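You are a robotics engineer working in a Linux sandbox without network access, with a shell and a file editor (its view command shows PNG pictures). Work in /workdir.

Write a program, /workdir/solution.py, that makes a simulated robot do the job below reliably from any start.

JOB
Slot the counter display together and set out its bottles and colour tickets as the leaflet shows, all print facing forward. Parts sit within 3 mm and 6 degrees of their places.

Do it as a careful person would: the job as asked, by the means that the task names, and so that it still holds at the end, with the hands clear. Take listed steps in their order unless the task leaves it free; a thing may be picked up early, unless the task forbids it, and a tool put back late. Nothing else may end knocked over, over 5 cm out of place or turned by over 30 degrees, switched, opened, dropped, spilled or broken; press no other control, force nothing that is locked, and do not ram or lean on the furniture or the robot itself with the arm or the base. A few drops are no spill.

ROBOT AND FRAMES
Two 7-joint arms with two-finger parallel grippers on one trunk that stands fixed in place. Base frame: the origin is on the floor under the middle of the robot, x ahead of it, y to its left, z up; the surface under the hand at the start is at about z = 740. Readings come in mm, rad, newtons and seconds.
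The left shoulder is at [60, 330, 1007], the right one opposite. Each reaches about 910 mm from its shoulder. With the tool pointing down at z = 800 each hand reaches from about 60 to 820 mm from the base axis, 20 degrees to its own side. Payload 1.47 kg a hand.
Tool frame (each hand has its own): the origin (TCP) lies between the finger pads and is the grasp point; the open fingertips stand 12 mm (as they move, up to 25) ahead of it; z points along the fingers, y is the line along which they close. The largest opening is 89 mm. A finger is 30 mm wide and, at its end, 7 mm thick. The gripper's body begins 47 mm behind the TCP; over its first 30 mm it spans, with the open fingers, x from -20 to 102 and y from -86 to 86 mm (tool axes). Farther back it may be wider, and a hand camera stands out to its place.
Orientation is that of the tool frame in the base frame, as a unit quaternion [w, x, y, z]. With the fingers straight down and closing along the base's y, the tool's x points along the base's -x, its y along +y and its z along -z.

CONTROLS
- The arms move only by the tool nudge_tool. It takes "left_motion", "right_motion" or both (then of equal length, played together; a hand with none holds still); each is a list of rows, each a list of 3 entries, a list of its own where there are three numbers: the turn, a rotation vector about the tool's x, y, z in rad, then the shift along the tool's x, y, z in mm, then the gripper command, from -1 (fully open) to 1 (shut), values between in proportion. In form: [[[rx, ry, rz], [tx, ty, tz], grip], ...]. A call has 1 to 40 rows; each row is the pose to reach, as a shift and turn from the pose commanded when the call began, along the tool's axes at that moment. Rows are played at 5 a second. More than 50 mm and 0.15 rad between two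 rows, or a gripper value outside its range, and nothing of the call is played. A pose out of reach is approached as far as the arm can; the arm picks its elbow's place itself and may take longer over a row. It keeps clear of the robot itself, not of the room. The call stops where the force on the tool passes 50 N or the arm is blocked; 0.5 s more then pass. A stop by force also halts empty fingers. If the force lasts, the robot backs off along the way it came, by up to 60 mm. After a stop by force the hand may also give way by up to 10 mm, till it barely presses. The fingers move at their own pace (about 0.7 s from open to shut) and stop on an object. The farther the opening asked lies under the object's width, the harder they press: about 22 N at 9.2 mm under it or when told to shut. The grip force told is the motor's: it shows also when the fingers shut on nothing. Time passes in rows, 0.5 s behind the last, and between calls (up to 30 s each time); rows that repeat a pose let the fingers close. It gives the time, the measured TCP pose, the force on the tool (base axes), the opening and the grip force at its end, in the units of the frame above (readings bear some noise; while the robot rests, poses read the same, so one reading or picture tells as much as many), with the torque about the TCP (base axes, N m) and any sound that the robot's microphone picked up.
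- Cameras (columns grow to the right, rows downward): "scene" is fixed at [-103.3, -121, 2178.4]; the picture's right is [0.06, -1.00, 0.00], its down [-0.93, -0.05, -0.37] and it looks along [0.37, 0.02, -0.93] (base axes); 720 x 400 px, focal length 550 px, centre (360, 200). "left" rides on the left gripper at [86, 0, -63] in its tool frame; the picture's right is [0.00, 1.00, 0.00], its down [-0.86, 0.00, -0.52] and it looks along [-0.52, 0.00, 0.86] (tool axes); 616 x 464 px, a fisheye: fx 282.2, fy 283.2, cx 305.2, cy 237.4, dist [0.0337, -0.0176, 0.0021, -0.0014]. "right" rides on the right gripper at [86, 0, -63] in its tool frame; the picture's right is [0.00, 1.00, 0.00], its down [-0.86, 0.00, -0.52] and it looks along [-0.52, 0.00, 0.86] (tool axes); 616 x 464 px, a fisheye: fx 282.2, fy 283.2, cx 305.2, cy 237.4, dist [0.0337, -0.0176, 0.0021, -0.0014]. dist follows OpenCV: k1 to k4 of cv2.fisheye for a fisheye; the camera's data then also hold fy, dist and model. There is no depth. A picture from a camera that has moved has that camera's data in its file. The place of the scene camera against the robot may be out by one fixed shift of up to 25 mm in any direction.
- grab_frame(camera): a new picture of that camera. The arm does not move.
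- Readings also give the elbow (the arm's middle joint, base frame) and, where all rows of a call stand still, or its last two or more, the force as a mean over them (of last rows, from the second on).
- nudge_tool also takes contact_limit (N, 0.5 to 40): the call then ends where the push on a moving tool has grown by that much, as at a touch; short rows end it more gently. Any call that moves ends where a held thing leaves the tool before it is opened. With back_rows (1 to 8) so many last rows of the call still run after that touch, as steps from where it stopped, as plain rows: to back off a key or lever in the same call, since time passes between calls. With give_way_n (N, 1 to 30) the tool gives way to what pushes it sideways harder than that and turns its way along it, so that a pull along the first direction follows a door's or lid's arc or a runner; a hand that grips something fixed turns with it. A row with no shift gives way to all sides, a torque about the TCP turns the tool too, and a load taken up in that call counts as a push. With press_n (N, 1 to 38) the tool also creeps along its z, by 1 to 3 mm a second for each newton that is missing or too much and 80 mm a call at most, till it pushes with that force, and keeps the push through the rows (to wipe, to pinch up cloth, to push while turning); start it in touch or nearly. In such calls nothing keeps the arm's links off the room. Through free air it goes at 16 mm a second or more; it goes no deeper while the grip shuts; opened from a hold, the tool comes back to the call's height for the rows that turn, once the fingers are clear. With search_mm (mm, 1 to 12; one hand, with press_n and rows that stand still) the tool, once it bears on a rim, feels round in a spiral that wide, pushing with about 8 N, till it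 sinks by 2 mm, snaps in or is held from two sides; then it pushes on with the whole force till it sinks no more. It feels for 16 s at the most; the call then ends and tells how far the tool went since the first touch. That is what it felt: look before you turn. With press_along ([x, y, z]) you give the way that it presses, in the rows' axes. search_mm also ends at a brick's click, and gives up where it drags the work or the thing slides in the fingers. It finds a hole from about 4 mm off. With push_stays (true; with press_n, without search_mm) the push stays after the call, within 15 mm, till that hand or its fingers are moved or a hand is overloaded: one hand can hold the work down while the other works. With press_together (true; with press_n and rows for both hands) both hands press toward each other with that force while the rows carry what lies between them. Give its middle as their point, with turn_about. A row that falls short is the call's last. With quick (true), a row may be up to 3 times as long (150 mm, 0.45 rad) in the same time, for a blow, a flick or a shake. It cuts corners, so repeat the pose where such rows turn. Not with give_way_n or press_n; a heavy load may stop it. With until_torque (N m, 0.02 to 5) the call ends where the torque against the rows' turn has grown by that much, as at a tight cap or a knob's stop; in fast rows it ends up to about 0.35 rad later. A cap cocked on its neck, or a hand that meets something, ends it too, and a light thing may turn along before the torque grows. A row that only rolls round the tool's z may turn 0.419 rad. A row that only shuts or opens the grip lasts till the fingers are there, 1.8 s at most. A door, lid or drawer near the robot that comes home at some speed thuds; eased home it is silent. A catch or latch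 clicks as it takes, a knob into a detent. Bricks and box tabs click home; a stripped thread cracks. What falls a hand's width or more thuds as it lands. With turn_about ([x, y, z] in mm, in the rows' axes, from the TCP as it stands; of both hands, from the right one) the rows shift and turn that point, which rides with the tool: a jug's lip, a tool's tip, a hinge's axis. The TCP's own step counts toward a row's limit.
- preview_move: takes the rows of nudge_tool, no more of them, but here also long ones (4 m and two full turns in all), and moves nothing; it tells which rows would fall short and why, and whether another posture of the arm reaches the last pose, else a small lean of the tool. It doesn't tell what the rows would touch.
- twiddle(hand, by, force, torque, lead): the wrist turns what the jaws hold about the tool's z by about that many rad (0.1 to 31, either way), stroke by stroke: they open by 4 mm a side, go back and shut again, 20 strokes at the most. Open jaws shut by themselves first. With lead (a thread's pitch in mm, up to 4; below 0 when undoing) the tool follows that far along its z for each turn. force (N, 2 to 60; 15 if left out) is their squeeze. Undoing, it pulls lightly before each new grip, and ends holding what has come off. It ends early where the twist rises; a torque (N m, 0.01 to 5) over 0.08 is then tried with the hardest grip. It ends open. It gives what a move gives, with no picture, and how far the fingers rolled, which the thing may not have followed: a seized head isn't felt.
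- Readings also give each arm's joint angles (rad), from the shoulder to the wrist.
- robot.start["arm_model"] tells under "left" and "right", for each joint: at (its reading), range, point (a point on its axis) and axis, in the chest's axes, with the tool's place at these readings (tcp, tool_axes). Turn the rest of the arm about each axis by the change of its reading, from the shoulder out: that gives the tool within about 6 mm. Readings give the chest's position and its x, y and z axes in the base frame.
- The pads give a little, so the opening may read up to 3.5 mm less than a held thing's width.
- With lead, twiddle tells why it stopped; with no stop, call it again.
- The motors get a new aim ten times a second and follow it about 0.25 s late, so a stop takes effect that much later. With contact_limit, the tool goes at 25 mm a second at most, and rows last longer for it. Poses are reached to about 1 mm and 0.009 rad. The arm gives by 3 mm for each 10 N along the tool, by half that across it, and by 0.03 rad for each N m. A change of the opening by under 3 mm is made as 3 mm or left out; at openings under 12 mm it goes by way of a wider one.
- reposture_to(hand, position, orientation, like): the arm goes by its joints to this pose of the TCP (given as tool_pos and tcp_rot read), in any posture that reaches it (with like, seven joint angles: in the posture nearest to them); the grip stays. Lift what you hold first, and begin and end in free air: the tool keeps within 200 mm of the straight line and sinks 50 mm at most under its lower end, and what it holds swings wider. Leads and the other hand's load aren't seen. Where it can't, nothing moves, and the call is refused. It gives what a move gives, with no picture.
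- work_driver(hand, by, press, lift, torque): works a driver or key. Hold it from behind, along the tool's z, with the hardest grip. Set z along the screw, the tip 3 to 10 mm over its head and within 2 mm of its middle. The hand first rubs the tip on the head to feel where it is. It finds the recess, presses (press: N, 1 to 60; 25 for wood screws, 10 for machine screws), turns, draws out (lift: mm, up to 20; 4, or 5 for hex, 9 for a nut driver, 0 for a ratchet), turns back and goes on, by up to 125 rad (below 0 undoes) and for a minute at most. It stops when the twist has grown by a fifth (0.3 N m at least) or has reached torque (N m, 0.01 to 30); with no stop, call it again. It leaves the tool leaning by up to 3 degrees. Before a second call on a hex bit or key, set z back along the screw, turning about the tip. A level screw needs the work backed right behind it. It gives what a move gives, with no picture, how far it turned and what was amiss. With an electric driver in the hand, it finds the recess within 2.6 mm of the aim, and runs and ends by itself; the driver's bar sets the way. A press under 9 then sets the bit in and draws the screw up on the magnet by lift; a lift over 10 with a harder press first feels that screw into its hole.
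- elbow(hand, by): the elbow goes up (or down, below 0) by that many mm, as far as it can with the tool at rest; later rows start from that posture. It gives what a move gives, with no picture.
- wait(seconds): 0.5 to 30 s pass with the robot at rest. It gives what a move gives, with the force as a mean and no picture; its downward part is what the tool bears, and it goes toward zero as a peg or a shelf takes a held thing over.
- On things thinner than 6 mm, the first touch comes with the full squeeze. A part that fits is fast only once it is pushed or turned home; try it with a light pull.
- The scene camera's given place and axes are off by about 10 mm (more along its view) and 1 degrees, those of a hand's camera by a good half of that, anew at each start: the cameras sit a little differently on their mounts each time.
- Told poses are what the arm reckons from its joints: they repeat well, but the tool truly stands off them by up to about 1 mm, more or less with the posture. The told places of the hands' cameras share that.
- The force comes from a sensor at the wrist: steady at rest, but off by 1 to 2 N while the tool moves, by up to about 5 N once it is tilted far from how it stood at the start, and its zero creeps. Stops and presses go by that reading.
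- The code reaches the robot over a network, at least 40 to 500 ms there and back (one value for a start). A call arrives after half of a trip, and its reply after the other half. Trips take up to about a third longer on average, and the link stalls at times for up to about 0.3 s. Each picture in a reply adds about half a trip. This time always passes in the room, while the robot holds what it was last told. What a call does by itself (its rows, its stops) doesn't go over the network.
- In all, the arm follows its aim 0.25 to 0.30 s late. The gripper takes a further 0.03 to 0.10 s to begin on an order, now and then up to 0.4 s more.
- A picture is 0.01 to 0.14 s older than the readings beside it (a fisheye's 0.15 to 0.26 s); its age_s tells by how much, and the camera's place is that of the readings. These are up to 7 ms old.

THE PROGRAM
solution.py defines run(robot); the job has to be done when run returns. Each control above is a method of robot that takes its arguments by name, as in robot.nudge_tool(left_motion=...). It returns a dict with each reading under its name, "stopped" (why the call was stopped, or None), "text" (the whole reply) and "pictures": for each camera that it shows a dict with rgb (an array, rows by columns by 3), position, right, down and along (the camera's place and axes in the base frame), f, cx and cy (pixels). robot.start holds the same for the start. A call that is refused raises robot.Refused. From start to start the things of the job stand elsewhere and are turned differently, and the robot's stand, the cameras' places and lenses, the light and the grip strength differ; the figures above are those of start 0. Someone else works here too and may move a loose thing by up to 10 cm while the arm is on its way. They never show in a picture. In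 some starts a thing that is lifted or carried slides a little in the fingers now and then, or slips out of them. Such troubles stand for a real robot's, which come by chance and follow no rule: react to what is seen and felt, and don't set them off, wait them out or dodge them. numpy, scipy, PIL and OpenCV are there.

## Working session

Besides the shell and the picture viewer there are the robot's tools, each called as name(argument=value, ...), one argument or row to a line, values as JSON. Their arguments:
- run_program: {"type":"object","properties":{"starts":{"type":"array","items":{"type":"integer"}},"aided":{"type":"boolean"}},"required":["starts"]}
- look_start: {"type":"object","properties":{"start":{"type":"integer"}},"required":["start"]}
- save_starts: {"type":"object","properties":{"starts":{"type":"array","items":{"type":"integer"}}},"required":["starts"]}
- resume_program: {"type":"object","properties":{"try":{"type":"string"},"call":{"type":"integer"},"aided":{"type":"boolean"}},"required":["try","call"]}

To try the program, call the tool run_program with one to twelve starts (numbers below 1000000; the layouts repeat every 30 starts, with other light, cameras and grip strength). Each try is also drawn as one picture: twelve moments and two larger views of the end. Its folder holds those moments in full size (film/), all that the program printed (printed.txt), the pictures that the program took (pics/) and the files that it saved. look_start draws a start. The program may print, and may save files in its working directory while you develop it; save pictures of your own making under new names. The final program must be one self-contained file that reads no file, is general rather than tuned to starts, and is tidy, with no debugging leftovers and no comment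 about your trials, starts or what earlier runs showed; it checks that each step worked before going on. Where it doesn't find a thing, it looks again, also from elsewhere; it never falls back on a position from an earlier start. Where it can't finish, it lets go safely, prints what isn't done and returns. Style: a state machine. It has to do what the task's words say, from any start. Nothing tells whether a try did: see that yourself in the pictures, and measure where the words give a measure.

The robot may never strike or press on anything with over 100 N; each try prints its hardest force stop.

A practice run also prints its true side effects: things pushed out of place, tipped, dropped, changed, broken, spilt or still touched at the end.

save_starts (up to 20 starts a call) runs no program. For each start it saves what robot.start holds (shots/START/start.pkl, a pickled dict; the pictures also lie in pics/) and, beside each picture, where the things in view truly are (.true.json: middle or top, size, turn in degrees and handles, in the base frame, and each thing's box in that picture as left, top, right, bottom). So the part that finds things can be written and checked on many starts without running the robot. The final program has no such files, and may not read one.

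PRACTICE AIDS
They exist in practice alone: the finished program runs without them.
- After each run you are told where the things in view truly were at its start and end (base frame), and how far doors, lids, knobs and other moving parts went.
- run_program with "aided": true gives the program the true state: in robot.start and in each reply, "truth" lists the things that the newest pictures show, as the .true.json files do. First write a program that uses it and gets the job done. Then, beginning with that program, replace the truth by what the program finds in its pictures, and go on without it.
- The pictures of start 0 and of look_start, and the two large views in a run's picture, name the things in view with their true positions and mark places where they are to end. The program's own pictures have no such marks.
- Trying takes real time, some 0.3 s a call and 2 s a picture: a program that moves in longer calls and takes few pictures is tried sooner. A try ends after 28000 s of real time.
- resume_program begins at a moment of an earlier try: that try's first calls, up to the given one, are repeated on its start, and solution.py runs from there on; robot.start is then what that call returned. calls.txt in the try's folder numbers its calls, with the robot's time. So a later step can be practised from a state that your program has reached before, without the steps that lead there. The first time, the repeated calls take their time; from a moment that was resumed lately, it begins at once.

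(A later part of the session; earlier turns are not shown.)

```bash
cd /workdir; cat src/c_arm.py
```

```text
# ---------------------------------------------------------------- the arms

class Trouble(Exception):
    """A step did not work as planned."""


DOWN = frame(axes=np.diag([-1., 1, -1]))
CAMERA_PLACE = np.array([86., 0, -63])
UPPER_ARM, FOREARM, STRETCH_LIMIT, ELBOW_PLAY = 297.7, 351.2, 645., 55.
TRAVEL_GAP, TRAVEL_STEP, SAG = 12., 32., 24.
PALM = blocks((-22, 35, -54, 54, -80, -46), (-37, 37, -50, 50, -150, -80), (-58, -33, -25, 25, -118, -80),
              (73, 112, -14, 14, -97, -62), (35, 112, -12, 12, -160, -90), (-46, 46, -56, 46, -305, -150))


def attitude(yaw, lean=0.):
    """The tool pointing down, leaning about its closing axis (above 0 lifts the camera) and turned."""
    return turn('z', yaw) @ turn('y', lean) @ DOWN


def tip_length(opening):
    return np.sqrt(55 ** 2 - (opening / 2 - 9) ** 2) - 29.9


def hand_boxes(opening):
    """The hand in the tool's frame; the first four boxes are the fingers' ends."""
    half, tip = opening / 2, tip_length(opening)
    swing = np.arcsin((half - 9) / 55) + np.radians(28)
    wide, high = 36.5 + 51 * np.sin(swing), 51 * np.cos(swing) - 91
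    parts = [(15, half, half + 7, tip - 12, tip), (16, half, half + 12.5, tip - 38, tip - 12),
             (10, half + 2, half + 22, tip - 52, tip - 38), (16, half + 4, half + 33, -76, tip - 52),
             (8, 20, (half + 33 + wide) / 2, -80, (tip - 54 + high + 9) / 2), (8, 20, wide, -95, high + 8)]
    return joined(blocks(*[(-x, x, s * a, s * b, c, d) for x, a, b, c, d in parts for s in (-1, 1)]), PALM)


def line(start, end, step, spin=None):
    """Evenly spaced poses after start up to end; spin is the turn about the vertical on the way."""
    spin = wrapped(heading(end) - heading(start)) if spin is None else spin
    first, last = ((turn('z', -heading(pose)) @ pose)[:3, :3] for pose in (start, end))
    tilt, way = Rotation.from_matrix(first.T @ last).as_rotvec(), end[:3, 3] - start[:3, 3]
    count = int(max(np.linalg.norm(way) / step, (abs(np.radians(spin)) + np.linalg.norm(tilt)) / .11)) + 1
    return [frame(start[:3, 3] + way * s) @ turn('z', heading(start) + spin * s) @ frame(axes=first) @ screw(np.r_[0, 0, 0, tilt * s])
            for s in np.arange(1, count + 1) / count]


class Link:
    """The robot's controls, with the newest readings kept."""

    def __init__(self, robot):
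        self.robot, self.reading = robot, robot.start

    def call(self, control, **arguments):
        try:
            reply = getattr(self.robot, control)(**arguments)
        except self.robot.Refused as refusal:
            raise Trouble(f'{control} was refused: {refusal}')
        if 'left_tool_pos' in reply:
            self.reading = reply
        DEV.call(control, arguments, reply)  #DEV
        return reply


class Arm:
    """One arm: its readings, what it can reach, the room it takes up, and its moves."""

    def __init__(self, link, name):
        self.link, self.name, self.side = link, name, 1 if name == 'left' else -1
        self.model = {key: np.array(value) for key, value in link.robot.start['arm_model'][name].items()}
        self.chest = frame(link.reading['chest position'])
        self.shoulder = carried(self.chest, self.model['point'][0])
        self.camera = Camera(link.robot.start['pictures'][name])
        self.rest = frame(self.shoulder + [265, 0, 110]) @ attitude(180)
        self.asked_opening, self.asked_axes = 89., self.pose[:3, :3]
        self.load, self.grip, self.width, self.sag, self.snags = None, None, 0., 0., []

    def read(self, key):
        return self.link.reading[f'{self.name}_{key}']

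    @property
    def pose(self):
        w, x, y, z = self.read('tcp_rot')
        return frame(self.read('tool_pos'), Rotation.from_quat([x, y, z, w]).as_matrix())

    @property
    def aim(self):
        """Where the tool is, turned as it was last asked to be."""
        return frame(self.read('tool_pos'), self.asked_axes)

    @property
    def angles(self):
        return np.array(self.read('joint angles'))

    def joints(self, pose):
        """The arm with its elbow on top: the tool's root, the wrist, the elbow, and the forearm's two axes."""
        tool = pose[..., :3, 2]
        cuff = pose[..., :3, 3] - 247 * tool
        forearm = unit(cuff - self.shoulder) + [0, 0, .3]
        for _ in range(5):
            wrist = cuff - 76 * square_to(tool, forearm)
            along = unit(wrist - self.shoulder)
            span, up = dot(wrist - self.shoulder, along), square_to(along, np.array([0, 0, 1]))
            ahead = (span ** 2 + UPPER_ARM ** 2 - FOREARM ** 2) / (2 * span)
            height = np.sqrt(np.maximum(UPPER_ARM ** 2 - ahead ** 2, 0))
            slope = np.arctan2(height, span - ahead) + .2225
            forearm = along * np.cos(slope) - up * np.sin(slope)
        return cuff, wrist, self.shoulder + along * ahead + up * height, forearm, -along * np.sin(slope) - up * np.cos(slope)

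    def posture(self, pose):
        """The arm's stretch, and the wrist's twist, bend and roll; the roll cannot pass 0 or 360 degrees."""
        cuff, wrist, _, forearm, under = self.joints(pose)
        x, y, z = (pose[..., :3, k] for k in range(3))
        twist, bend = (np.arccos(np.clip(cosine, -1, 1)) for cosine in (dot(square_to(forearm, z), under), dot(forearm, z)))
        roll = np.arctan2(dot(wrist - cuff, y), dot(wrist - cuff, x)) % (2 * np.pi)
        return np.linalg.norm(wrist - self.shoulder, axis=-1), *(np.degrees(angle[..., 0]) for angle in (twist, bend, roll))

    def off_limits(self, pose):
        """Whether the hand would be too near the trunk or over the shoulder, or where it has lately been stopped."""
        place = pose[..., :3, 3]
        cuff = place - 247 * pose[..., :3, 2]
        near = (place[..., 0] < 200) | (cuff[..., 0] < 130) | (np.linalg.norm((cuff - self.shoulder)[..., :2], axis=-1) < 140)
        return near | (np.linalg.norm(place[..., None, :] - np.reshape(self.snags, (-1, 3)), axis=-1) < 20).any(-1)

    def strain(self, pose):
        """How awkward a pose is; infinite where the arm cannot take it."""
        stretch, twist, bend, roll = self.posture(pose)
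        slack = 180 - abs(roll - 180)
        possible = (stretch > 160) & (stretch < STRETCH_LIMIT) & (twist < 85) & (bend > 10) & (slack > 14) & ~self.off_limits(pose)
        excesses = (stretch - 612) / 16, (260 - stretch) / 40, (twist - 45) / 20, (30 - bend) / 10, (40 - slack) / 14
        return np.where(possible, (np.maximum(excesses, 0) ** 2).sum(0), np.inf)[()]

    def effort(self, pose):
        """The strain, and more where the tool is turned far from pointing down or the wrist is folded back."""
        excesses = (pose[..., 2, 2] + .55) / .22, (abs(pose[..., 2, 1]) - .4) / .3, (self.posture(pose)[2] - 90) / 10
        return self.strain(pose) + (np.maximum(excesses, 0) ** 2).sum(0) + np.where(pose[..., 2, 2] > -.05, np.inf, 0)

    def bearing(self, point):
        return np.degrees(np.arctan2(point[1] - self.shoulder[1], point[0] - self.shoulder[0]))

    def eased(self, pose):
        """The pose, tilted toward the shoulder if that brings it into reach."""
        toward = self.bearing(pose[:3, 3])
        for degrees in (0, 2, 4, 7, 10, 14, 18):
            tilted = frame(pose[:3, 3]) @ turn('z', toward) @ turn('y', -degrees) @ turn('z', -toward) @ frame(axes=pose[:3, :3])
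            if self.posture(tilted)[0] < STRETCH_LIMIT - 3:
                return tilted
        return pose

    def links(self, tool, wrist, elbow, play=0.):
        """Boxes round the wrist, the forearm, the upper arm, and the elbow's housing, which stands out to the side."""
        cuff, out = tool[:3, 3] - 247 * tool[:3, 2], self.side * unit(np.cross(elbow - self.shoulder, wrist - self.shoulder))
        hinge, housing = self.side * unit(np.cross(tool[:3, 2], cuff - wrist)), elbow + out * (68 + play / 2)
        return joined(bar(cuff, wrist, hinge, 140, 92), bar(wrist + 24 * hinge, elbow + 24 * hinge, hinge, 156, 95),
                      bar(elbow, self.shoulder, out, 130 + 2 * play, 110), bar(housing, housing + .2 * (wrist - elbow), out, 136 + play, 96))

    def links_at(self, angles):
        tool, points, _ = self.chain(angles)
        return self.links(tool, points[4], points[3])

    def boxes(self, pose=None, opening=None):
        """The hand and arm as they stand, or as they would stand at a pose."""
        links = self.links_at(self.angles) if pose is None else self.links(pose, *self.joints(pose)[1:3], ELBOW_PLAY / 2)
        return joined(placed(self.pose if pose is None else pose, hand_boxes(self.read('opening') if opening is None else opening)), links)

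    def gap(self, pose, obstacles, opening=None, some=slice(None)):
        """The room that the arm, or some of its boxes, would have at a pose; a load may hang lower by its sag."""
        load = [placed(raised(pose, -sag) @ inverse(self.grip), self.load.shape.boxes) for sag in (0, self.sag)] if self.load else []
        return clearance(joined(self.boxes(pose, opening)[some], *load), obstacles)

    def go(self, goal, obstacles, opening=None):
        """Goes to the goal if there is a clear way, and tells whether there was."""
        legs = self.route(goal, obstacles, max(self.read('opening'), opening or 0))
        if legs:
            self.asked_opening = opening or self.asked_opening
            self.follow(legs, obstacles)
        return bool(legs)

    def route(self, goal, obstacles, opening):
        """Legs of poses that lead to the goal clear of the obstacles, or None."""
        start = self.pose
        _, twist, bend, roll = self.posture(start)
        most_twist, least_bend, least_slack = max(92, twist + 3), min(8, bend - 2), min(12, 178 - abs(roll - 180))

        def gap(pose):
            return self.gap(pose, obstacles, opening)

        def leg(first, last, step=TRAVEL_STEP):
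            """The straight way between two poses; it may be as tight as they are only near them."""
            spin = wrapped(heading(last) - heading(first))
            spin += 360 * round((self.posture(last)[3] - self.posture(first)[3] - spin) / 360)
            poses = line(first, last, step, spin)
            stretch, twist, bend, roll = self.posture(np.array(poses))
            possible = (stretch > 155) & (stretch < STRETCH_LIMIT + 3) & (twist < most_twist) & (bend > least_bend)
            possible[1:] &= ~self.off_limits(np.array(poses))[1:]
            if not possible.all() or abs(roll - 180).max() > 180 - least_slack or abs(np.diff(roll)).max(initial=0) > 30:
                return None
            before, after = gap(first) - 2, gap(last) - 2
            clear = all(gap(pose) >= min(TRAVEL_GAP, before + k, after + len(poses) - k) for k, pose in enumerate(poses[:-1]))
            return poses if clear else None

        def exits(pose):
            """Chains of ever higher poses that lead away from a pose."""
            chains = [[pose]]
            for height in (30, 35, 40, 45, 50, 60):
                last = chains[-1][-1]
                higher = max((self.eased(shift(-back, 0, height) @ last) for back in (0, 12)), key=lambda pose: min(gap(pose), 16))
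                if gap(higher) < min(TRAVEL_GAP, gap(last) - 1) or not leg(last, higher):
                    break
                chains.append(chains[-1] + [higher])
            return chains

        def stitched(up, vias, down):
            stops = [up[-1], *vias, down[-1]]
            rise, fall = ([pose for a, b in zip(chain, chain[1:]) for pose in line(a, b, 20)] for chain in (up, down[::-1]))
            return [poses for poses in (rise, *map(leg, stops, stops[1:]), fall) if poses]

        ups, downs = ([chain for chain in chains if gap(chain[-1]) >= TRAVEL_GAP] or chains[-1:] for chains in map(exits, (start, goal)))
        pairs = sorted(itertools.product(ups, downs), key=lambda pair: len(pair[0] + pair[1]) + abs(pair[0][-1][2, 3] - pair[1][-1][2, 3]) / 60)
        for up, down in pairs[:16] + pairs[16:][-1:]:
            if leg(up[-1], down[-1]):
                return stitched(up, [], down)
        chance, outward, inward = np.random.default_rng(0), *([(chain, []) for chain in chains[::-2]] for chains in (ups, downs))
        for count in range(120):
            place = chance.dirichlet((1, 1, 1)) @ np.array([start, goal, self.rest])[:, :3, 3] + chance.normal(0, 30 + count, 3)
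            via = frame((*place[:2], chance.uniform(930, 1200))) @ attitude(self.bearing(place) + chance.uniform(40, 320))
            if self.strain(via) < 3 and gap(via) >= TRAVEL_GAP:
                out = next(((up, vias + [via]) for up, vias in outward[:7] if leg((up + vias)[-1], via)), None)
                back = next(((down, [via] + vias) for down, vias in inward[:7] if leg(via, (vias + down[-1:])[0])), None)
                if out and back:
                    return stitched(out[0], out[1] + back[1][1:], back[0])
                outward, inward = outward + [out] * bool(out), inward + [back] * bool(back)
        return None

    def play(self, poses, **options):
        """Sends poses as rows. Returns why the arm stopped early, or None."""
        while poses:
            origin = self.pose
            if apart(origin, frame(axes=self.asked_axes))[1] < .7:
                origin[:3, :3] = self.asked_axes
            rows = [unscrew(inverse(origin) @ pose) for pose in poses[:40]]
            rows = list(itertools.takewhile(lambda row: np.linalg.norm(row[3:]) < 1.9, rows))
            command = float(np.clip(1 - 2 * self.asked_opening / 89, -1, 1))
            motion = [[row[3:].tolist(), row[:3].tolist(), command] for row in rows]
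            stopped = self.link.call('nudge_tool', **{f'{self.name}_motion': motion}, **options)['stopped']
            self.asked_axes = (self.pose if stopped else poses[len(rows) - 1])[:3, :3]
            if self.load:
                self.load.pose = self.pose @ inverse(self.grip)
                if not self.holds():
                    raise Trouble(f'the {self.load.name} left the fingers')
            if stopped:
                return stopped
            distance, angle = apart(self.pose, poses[len(rows) - 1])
            if distance > 10 or angle > 2.5:
                return 'it fell short'
            poses = poses[len(rows):]
        return None

    def holds(self):
        return self.read('opening') > max(1.5, self.width - 6)

    def chain(self, angles):
        """The tool's pose, and a point and the axis of each joint, at some joint angles."""
        pose, points, axes = self.chest, [], []
        for point, axis, angle in zip(self.model['point'], self.model['axis'], angles - self.model['at']):
            points.append(carried(pose, point))
            axes.append(pose[:3, :3] @ axis)
            pose = pose @ frame(point) @ screw(np.r_[0, 0, 0, axis * angle]) @ frame(-point)
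        return pose @ frame(self.model['tcp'], self.model['tool_axes'].T), np.array(points), np.array(axes)

    def nearer(self, angles, goal, free=np.ones(7)):
        """The least change of the free joints that brings the tool to the goal, to first order."""
        pose, points, axes = self.chain(angles)
        miss = np.r_[(goal - pose)[:3, 3] / 300, unscrew(goal @ inverse(pose))[3:]]
        change = np.linalg.pinv(np.hstack([np.cross(axes, pose[:3, 3] - points) / 300, axes]) * free[:, None], .003).T @ miss
        return angles + change / max(1, abs(change).max() / .4)

    def swing(self, angles):
        """How far the elbow has left its place on top; at 1 it has used up its play."""
        pose, points, _ = self.chain(angles)
        return max(np.linalg.norm(self.joints(pose)[2] - points[3]) / ELBOW_PLAY, abs(angles[2]))

    def playable(self, poses, obstacles):
        """How many of the poses the arm can pass before its elbow swings out too far, or toward an obstacle."""
        angles = self.angles
        most, least = max(.85, self.swing(angles) + .2), min(15, clearance(self.links_at(angles)[1:], obstacles) - 1)
        for count, pose in enumerate(poses):
            angles = self.nearer(self.nearer(angles, pose), pose)
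            if self.swing(angles) > most or clearance(self.links_at(angles)[1:], obstacles) < least:
                return count
        return len(poses)

    def raise_elbow(self, obstacles):
        """Brings the elbow back on top, with the tool kept still if it has little room."""
        if self.gap(self.pose, obstacles, some=slice(-3)) > 25:
            self.straighten(self.aim)
        else:
            self.link.call('elbow', hand=self.name, by=300)

    def follow(self, legs, obstacles):
        """Plays legs through free air, stopping to raise the elbow where it would swing out."""
        for poses in legs:
            while poses:
                count = self.playable(poses, obstacles)
                if count < len(poses) and self.swing(self.angles) > (.5 if count else .2):
                    self.raise_elbow(obstacles)
                    count = self.playable(poses, obstacles)
                stopped = self.play(poses[:max(count, 1)])
                if stopped:
                    reached = np.argmin([apart(pose, self.pose)[0] for pose in poses])
                    self.snags.append(poses[min(reached + 1, len(poses) - 1)][:3, 3])
                    raise Trouble(f'the {self.name} arm did not get through: {stopped}')
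                poses = poses[max(count, 1):]
        if self.swing(self.angles) > .3 and abs(self.angles[6]) > 2.6:
            self.raise_elbow(obstacles)

    def feel(self, goal, force, step=2.):
        """Moves gently toward the goal. Returns whether something was met."""
        return self.play(line(self.pose, goal, step), contact_limit=force) is not None

    def settle(self, goal):
        """Goes to the goal with a fading wobble, which keeps the wrist's joints from sticking short of it."""
        wobble = [goal @ screw(np.r_[0, 0, 0, .6 * size, .6 * size, size]) for size in (.024, -.018, .013, -.009, .006, -.003, 0)]
        if self.play(line(self.pose, goal, 10) + wobble):
            raise Trouble(f'the {self.name} hand met something')

    def set_fingers(self, opening, pose=None):
        self.asked_opening = opening
        self.play([self.aim if pose is None else pose] * 4)

    def straighten(self, pose):
        """Goes to a pose in free air by the joints, so that the elbow ends up on top."""
        _, _, bend, roll = self.posture(pose)
        like = np.radians([-self.side * self.bearing(self.joints(pose)[1]), -15, 0, 115, 0, bend, self.side * (roll - 180)])
        for _ in range(14):
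            like = self.nearer(like, pose, np.arange(7) != 2)
        x, y, z, w = Rotation.from_matrix(pose[:3, :3]).as_quat().tolist()
        try:
            self.link.call('reposture_to', hand=self.name, position=pose[:3, 3].tolist(), orientation=[w, x, y, z], like=like.tolist())
        except Trouble:
            self.link.call('elbow', hand=self.name, by=300)
        self.asked_axes = self.pose[:3, :3]
```

```bash
cd /workdir; cat src/d_plan.py
```

```text
# ---------------------------------------------------------------- places and grasps

class Place:
    """Where a thing goes: its seat in the base's frame, and the things that take it there.

    stages are the heights over the seat at which it has to find its way into something, each with
    the direction in which it can miss: 'x', 'y' or 'xy'. entries are the points of the two side
    panels that it meets first.
    """

    def __init__(self, thing, seat, stages, takers=(), entry=None, final=True):
        self.thing, self.seat, self.stages, self.takers, self.entry, self.final = thing, seat, stages, takers, entry, final
        self.depth, self.tries = stages[0][0] if stages else 0, 0 if final else 1

    def goal(self, base):
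        """The seat as the takers stand now."""
        nominal = base.pose @ self.seat
        if self.entry:
            left, right = (carried(inverse(nominal) @ panel.pose, self.entry) for panel in self.takers)
            middle = (left + right) / 2
            yaw = np.degrees(np.arctan2(right[0] - left[0], left[1] - right[1]))
            return nominal @ shift(middle[0], middle[1], middle[2] - self.depth) @ turn('z', yaw)
        if self.takers and self.takers[0].kind == 'tier':
            pockets = carried(self.takers[0].pose, [(0, y, 12 - POCKET_DEPTH) for y in COLUMNS])
            nominal[:3, 3] = pockets[np.linalg.norm(pockets - nominal[:3, 3], axis=1).argmin()]
        return nominal

    def misfit(self, base):
        """How far the thing is from its seat, in mm and in degrees."""
        off = inverse(base.pose @ self.seat) @ self.thing.pose
        period = 360 / len(spins(self.thing))
        twist = abs((heading(off) + period / 2) % period - period / 2) if period > 90 else 0
        axis = np.array([(0, 0, 0), (0, 0, self.thing.shape.height / 2)])
        return np.linalg.norm(carried(off, axis) - axis, axis=1).min(), max(twist, np.degrees(np.arccos(min(1, off[2, 2]))))

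    def is_filled(self, base):
        distance, angle = self.misfit(base)
        return distance < 2.8 and angle < 5.5


class Grasp:
    """A way to hold a thing: the arm, the tool's pose on the thing, and the poses at both ends.

    spin is the thing's turn about its upright at the goal, or None if the grasp only serves to hand it over.
    An odd grasp is none of those by which the thing is usually carried.
    """

    def __init__(self, arm, cost, grip, width, opening, odd, tilt=0, spin=None):
        self.arm, self.cost, self.grip, self.width, self.opening = arm, cost, grip, width, opening
        self.odd, self.tilt, self.spin = odd, tilt, spin

    def taking(self, thing):
        return thing.pose @ self.grip @ turn('x', self.tilt)

    def way(self, thing):
        """The direction from which the hand comes to take the thing."""
        return -self.taking(thing)[:3, 2] if thing.astray else UP

    def hand(self, opening, *distances):
        """The hand's boxes on the thing, drawn back by each of the distances."""
        return joined(*[placed(backed(self.grip, distance), hand_boxes(opening)) for distance in distances])

    def stand_off(self, thing, other):
        """How far the hand has to draw back to be well clear of the thing and of the other grasp's hand."""
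        both = joined(thing.shape.boxes, other.hand(other.width, 0))
        return next((far for far in range(40, 150, 10) if clearance(self.hand(self.opening, far), both) >= 22), 150)

    def giving(self, goal):
        return goal @ turn('z', self.spin) @ self.grip


def pinch(point, yaw, lean, width):
    """The tool's pose with the pads on the vertical through point, their lowest corner level with it."""
    pose = attitude(yaw, lean)
    along = -np.clip(lean, -45, 45) / 5
    corner = min((pose[:3, :3] @ [x - along, 0, 0])[2] for x in (-15, 15))
    return frame(np.array(point, float) - [0, 0, corner]) @ pose @ shift(-along, 0, -tip_length(width))


def hold_cost(thing, grip, width):
    """How badly the pads hold a plate: little of it between them, or its weight far to one side."""
    pads = np.array([(x, 0, tip_length(width) - z) for x in around(12, 6) for z in np.arange(3, 38, 6)])
    touching = carried(grip, pads)
    touching = touching[inside(touching, thing.shape.boxes)]
    if len(touching) < 9 or clearance(placed(grip, hand_boxes(width)[8:]), thing.shape.boxes) < 4:
        return np.inf
    lever = np.linalg.norm((touching.mean(0) - thing.shape.middle)[:2])
    return (len(pads) / len(touching) - 1) + (lever / 40) ** 2


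def grips(thing):
    """Yields (cost, tool's pose on the thing, width there, opening to come and go with)."""
    height, leans = thing.shape.height, (0, 10, -10, 20, -20, 30, -30, 40, 50, 60, 72, 85)
    if thing.kind in ('panel', 'strip'):
        if thing.kind == 'panel':
            width, yaws, points = 6, (0, 180), [(x, 0, z) for x in (-2, 10, 22) for z in (46, 58)]
        else:
            bites = {32: (26, 22), 44: (32, 25), 160: (40, 55, 28)}[round(height)]
            width, yaws, points = 4, (90, 270), [(0, y, height - bite) for y in around(75, 15) for bite in bites]
        for point, yaw, lean in itertools.product(points, yaws, leans):
            grip = pinch(point, yaw, lean, width)
            yield hold_cost(thing, grip, width) + (lean / 30) ** 2, grip, width, width + (22 if height > 150 else 14)
    elif thing.kind == 'tier':
        inner = np.sqrt(POCKET_RADIUS[thing.colour] ** 2 - 15 ** 2)
        for side, y, yaw in itertools.product((-1, 1), COLUMNS, (90, 270)):
            yield (y / 50) ** 2, pinch((side * (25 + inner) / 2, y, 12.8 - POCKET_DEPTH), yaw, 0, 25 - inner), 25 - inner, 33 - inner
    elif thing.kind == 'ticket':
        for x, (yaw, lean) in itertools.product((-3, -8), ((0, -8), (0, -14), (0, -22), (180, 30), (180, 40))):
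            yield (lean / 25) ** 2 + (x / 8) ** 2, pinch((x, 0, TICKET_DEPTH + 3), yaw, lean, 34), 34, 42
    else:
        for yaw, lean in itertools.product(range(0, 360, 15), (0, 12, -12, 22, -22, 32, 42, 52)):
            grip = pinch((0, 0, height - CAP_HEIGHT), yaw, lean, 2 * CAP_RADIUS)
            yield ((lean - 12) / 30) ** 2, grip, 2 * CAP_RADIUS, 2 * CAP_RADIUS + 16


def body_grips(bottle):
    """Grips on a bottle's body, like those of grips(); the best come from the side that is on top."""
    up, width = np.degrees(np.arctan2(bottle.pose[2, 1], bottle.pose[2, 0])), bottle.diameter
    for share, aside, (yaw, sign), lean in itertools.product(
            (.3, .55, .65), range(0, 360, 60), ((0, 1), (180, -1)), (45, 55, 65, 73, 80, 88, 110, 135)):
        past = (11 - 15 * abs(np.cos(np.radians(lean)))) / np.sin(np.radians(lean))
        grip = shift(0, 0, share * bottle.shape.height) @ attitude(up + aside + yaw, sign * lean) @ shift(0, 0, past - tip_length(width))
        yield (min(lean, 90) / 60) ** 2 + 1 - share + bool(aside), grip, width, width + 18


@functools.cache
def side_grips(shape):
    """Grips from all sides, by the faces or from edge to edge, like those of grips()."""
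    found, pads = [], np.array([(x, 0, tip_length(18) - z) for x in around(17.5, 2.5) for z in np.arange(-2.25, 38, 1.5)])
    proper = (abs(pads[:, 0]) < 14) & (pads[:, 2] < tip_length(18))
    for side in shift(0, 0, shape.height / 2) @ SIDES:
        boxes = placed(inverse(side), shape.boxes)
        low, high = boxes[:, 0] - extents(boxes), boxes[:, 0] + extents(boxes)
        depths = {max(high[:, 2].max() - bite, low[:, 2].min() + .6) for bite in (12, 28, 45)}
        for x, z, lean in itertools.product(np.linspace(low[:, 0].min(), high[:, 0].max(), 11), depths, (0, 20, -20, 40, -40)):
            points = carried(pinch((x, 0, z), 0, lean, 18), pads)
            over = ((points[:, None] >= low) & (points[:, None] <= high))[..., ::2].all(2)
            near, far = low[over.any(0), 1].min(initial=999), high[over.any(0), 1].max(initial=-999)
            patch = points[proper & (over & (low[:, 1] < near + .5)).any(1) & (over & (high[:, 1] > far - .5)).any(1), ::2]
            if len(patch) >= 5 and far - near < 72:
                grip, width = side @ pinch((x, (near + far) / 2, z), 0, lean, far - near), far - near
                if clearance(placed(grip, joined(hand_boxes(width + 16), hand_boxes(width + 1)[8:])), shape.boxes) > 3:
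                    lever = np.linalg.norm(patch.mean(0) - carried(inverse(side), shape.middle)[::2])
                    strain = shape.weight * lever / np.linalg.norm(patch - patch.mean(0), axis=1).mean()
                    found.append((25 / len(patch) + (strain / 9) ** 2 + (lean / 35) ** 2, grip, width, width + 16))
    return found


def spins(thing):
    """Turns about its own upright that leave a thing looking the same."""
    return {'bottle': range(0, 360, 15), 'tier': (0, 180)}.get(thing.kind, (0,))


def perch(arm, pose, height, obstacles, opening, gap, way=UP):
    """A pose about height over another, a little to the front if need be, with room all round; or None."""
    for back, more in ((0, 0), (18, 0), (0, 25), (18, 25), (0, 60), (0, 110)):
        there = arm.eased(shift(-back, 0, 0) @ raised(pose, height + more, way))
        if arm.strain(there) < np.inf and arm.gap(there, obstacles, opening) >= gap:
            return there
    return None


class Planner:
    """Finds the least awkward grasps that are in reach and have room, both at a thing and at its goal."""

    def __init__(self, arms, place, goal, obstacles):
        self.arms, self.thing, self.goal, self.depth, self.obstacles = arms, place.thing, goal, place.depth, obstacles
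        thing, self.known = self.thing, {}
        self.grips = [(*grip, False) for grip in grips(thing) if grip[0] < np.inf]
        if thing.astray or thing.lies():
            self.grips += [(*grip, True) for grip in (body_grips(thing) if thing.kind == 'bottle' else side_grips(thing.shape))]
        self.costs, self.poses, _, _, odd = map(np.array, zip(*self.grips))
        self.no_start = np.where(~odd & (thing.kind == 'bottle' and thing.lies()), np.inf, 0)
        self.no_end = np.where(odd & (place.final or thing.kind not in ('bottle', 'ticket')), np.inf, 0)

    def grasp(self, arm, index, cost, tilt=0, spin=None):
        return Grasp(arm, self.costs[index] + cost, *self.grips[index][1:], tilt, spin)

    def reach(self, arm, poses, lift):
        measure = arm.effort if self.thing.astray else arm.strain
        return np.maximum(measure(poses), measure(raised(poses, lift))) + (np.maximum(0, -arm.side * poses[:, 1, 3]) / 130) ** 2

    def take_costs(self, arm):
        """How awkward each grip is at the thing, and the tilt that makes it least so."""
        tilts = np.array({'strip': (0, 2, -2, 4, -4), 'tier': (0, 3, -3, 6, -6, 10, -10)}.get(self.thing.kind, (0,)))
        tilts = tilts[:1] if self.thing.astray else tilts
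        costs = np.array([self.reach(arm, self.thing.pose @ self.poses @ turn('x', tilt), 14) + abs(tilt) for tilt in tilts]) / 2
        return costs.min(0) + self.no_start, tilts[costs.argmin(0)]

    def give_costs(self, arm, spin):
        return self.reach(arm, self.goal @ turn('z', spin) @ self.poses, self.depth + 18) + self.no_end

    def tightness(self, arm, pose, opening, way=UP):
        """How little room a hand has on its way to a pose; where it feels its way, it may touch at the end."""
        key = arm, pose.round(1).tobytes(), opening, way is UP
            around_it = joined(self.obstacles, *[grown(other.boxes(other.rest), 30) for other in self.arms if other is not arm])
            gaps = [clearance(arm.boxes(raised(pose, height, way), opening), around_it) for height in (0, 16, 34) + (6,) * (way is not UP)]
            possible = min(gaps) >= (-2.5 if way is UP else -1) and arm.strain(arm.eased(raised(pose, 50, way))) < np.inf
            self.known[key] = (max(0, 7 - min(gaps[way is not UP:])) / 2) ** 2 if possible else np.inf

    def room_to_take(self, grasp):
        return self.tightness(grasp.arm, grasp.taking(self.thing), grasp.opening, grasp.way(self.thing))

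    def room_to_give(self, grasp):
        return self.tightness(grasp.arm, grasp.giving(self.goal), grasp.width + 5)

    def direct(self, count):
        """The best grasps that bring the thing to its goal with one hand."""
        options, best = [], []
        for arm in self.arms:
            takes, tilts = self.take_costs(arm)
            for spin in spins(self.thing):
                costs = takes + self.give_costs(arm, spin)
                options += [self.grasp(arm, k, costs[k], tilts[k], spin) for k in np.nonzero(costs < np.inf)[0]]
        for grasp in options:
            grasp.cost += abs(wrapped(heading(grasp.giving(self.goal)) - heading(grasp.taking(self.thing)))) / 150
        for grasp in sorted(options, key=lambda grasp: grasp.cost):
            if len(best) >= count and grasp.cost >= best[count - 1].cost:
                break
            grasp.cost += self.room_to_give(grasp)
            grasp.cost += self.room_to_take(grasp) if grasp.cost < np.inf else 0
            if grasp.cost < np.inf:
                best = sorted(best + [grasp], key=lambda grasp: grasp.cost)
        return best[:count]

    def offers(self):
        """For each arm, easy poses in which to hold a thing out, and how awkward they are; low ones count as better."""
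        chance, offers = np.random.default_rng(0), {}
        for arm in self.arms:
            poses = np.tile(np.eye(4), (20000, 1, 1))
            poses[:, :3, :3] = Rotation.from_quat(chance.normal(size=(20000, 4))).as_matrix()
            poses[:, :3, 3] = chance.uniform((340, -140, 860), (640, 140, 1100), (20000, 3))
            poses[0] = arm.pose
            costs = np.maximum(arm.effort(poses), arm.effort(backed(poses, 55))) + (poses[:, 2, 3] - 860) / 100
            costs[0] -= 2
            offers[arm] = poses[costs < 7], costs[costs < 7]
        return offers

    def meeting(self, giver, taker, bound=np.inf):
        """How awkward it is to pass the thing from one grasp to another, and the thing's best pose for it."""
        gap = clearance(giver.hand(giver.width, 0), taker.hand(taker.opening, 0, 25))
        gap = min(gap, clearance(giver.hand(giver.width + 10, 0, 25), taker.hand(taker.width, 0))) if gap > 2 else gap
        if gap <= 2:
            return np.inf, None
        poses, costs = self.offers[giver.arm]
        poses = poses @ inverse(giver.grip)
        costs = costs + taker.arm.effort(poses @ taker.grip) + (max(0, 14 - gap) / 5) ** 2
        best = costs.argsort()[:min(8, (costs < bound).sum())]
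        ways = [(grasp, grasp.stand_off(self.thing, other)) for grasp, other in ((giver, taker), (taker, giver)) if len(best)]
        for k in best:
            if all(grasp.arm.effort(backed(poses[k] @ grasp.grip, far)) < 9 for grasp, far in ways):
                one, two = ([grasp.arm.boxes(backed(poses[k] @ grasp.grip, back), grasp.opening) for back in (0, far)] for grasp, far in ways)
                if (clearance(joined(*one, *two, placed(poses[k], self.thing.shape.boxes)), self.obstacles) > 24
                        and min(clearance(one[0][-4:], two[0]), clearance(one[0], two[0][-4:])) > 25):
                    return costs[k], poses[k]
        return np.inf, None

    def relays(self, count, held=None):
        """The best chains of grasps that bring the thing to its goal from hand to hand, by a random search."""
        chance, best, draws = np.random.default_rng(0), [], 2000

        def drawn(arm, costs, turns=(None,)):
            odds = np.exp(-(self.costs + costs) / 2.5).ravel()
            picks = chance.choice(len(odds), draws, p=odds / odds.sum()) if odds.any() else ()
            grasps = {k: self.grasp(arm, k % len(self.costs), costs.flat[k], 0, turns[k // len(self.costs)]) for k in set(picks)}
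            return [grasps[k] for k in picks]

        for length, arms in itertools.product((2, 3), (self.arms, self.arms[::-1])):
            if held and held.arm is not arms[0] or length == 3 and best and best[0][0] < 18:
                continue
            last, turns = arms[1 - length % 2], spins(self.thing)
            firsts = [held] * draws if held else drawn(arms[0], self.take_costs(arms[0])[0])
            middles = [drawn(arms[1], 0 * self.costs)] * (length - 2)
            lasts = drawn(last, np.array([self.give_costs(last, spin) for spin in turns]), turns)
            for chain in dict.fromkeys(zip(firsts, *middles, lasts)):
                cost, bound = sum(grasp.cost for grasp in chain) + 3 * (length - 2), best[count - 1][0] if len(best) >= count else 50
                cost += self.room_to_take(chain[0]) if cost < bound and not held else 0
                cost += self.room_to_give(chain[-1]) if cost < bound else 0
                for giver, taker in zip(chain, chain[1:]):
                    cost += self.meeting(giver, taker, bound - cost)[0] if cost < bound else 0
                if cost < bound:
                    best = sorted(best + [(cost, chain)], key=lambda result: result[0])
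        DEV.relays(best[:count])  #DEV
        return [chain for _, chain in best[:count]]


def viewpoints(arm, focus, azimuth, slope, distance, roll=None):
    """Tool poses whose camera sees the focus, best first: looking along azimuth, slope degrees down."""
    wish = carried(turn('z', azimuth) @ turn('y', slope), (1, 0, 0))
    roll, leeway, options = (arm.posture(arm.pose)[3], 150, []) if roll is None else (roll, 12, [])
    for yaw, lean in itertools.product(range(0, 360, 15), (-48, -36, -24, -12, 0, 15, 30, 45, 60)):
        pose = attitude(yaw, lean)
        for aside, dip in itertools.product((0, -22, 22), (-15, 3)):
            ray = carried(pose @ turn('y', dip) @ turn('x', aside), (0, 0, 1))
            off = np.degrees(np.arccos(min(1, ray @ wish)))
            for scale in (1, 1.25, 1.55, 1.95) if off < 42 else ():
                there = frame(focus - ray * distance * scale - pose[:3, :3] @ CAMERA_PLACE) @ pose
                options.append(((off / 14) ** 2 + (aside / 30) ** 2 + .4 * (dip > 0) + 4 * (scale - 1), there))
    costs, poses = map(np.array, zip(*options))
    costs += 2.5 * arm.strain(poses) + abs(arm.posture(poses)[3] - roll) / leeway
    return poses[costs.argsort()[:np.isfinite(costs).sum()]]
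```

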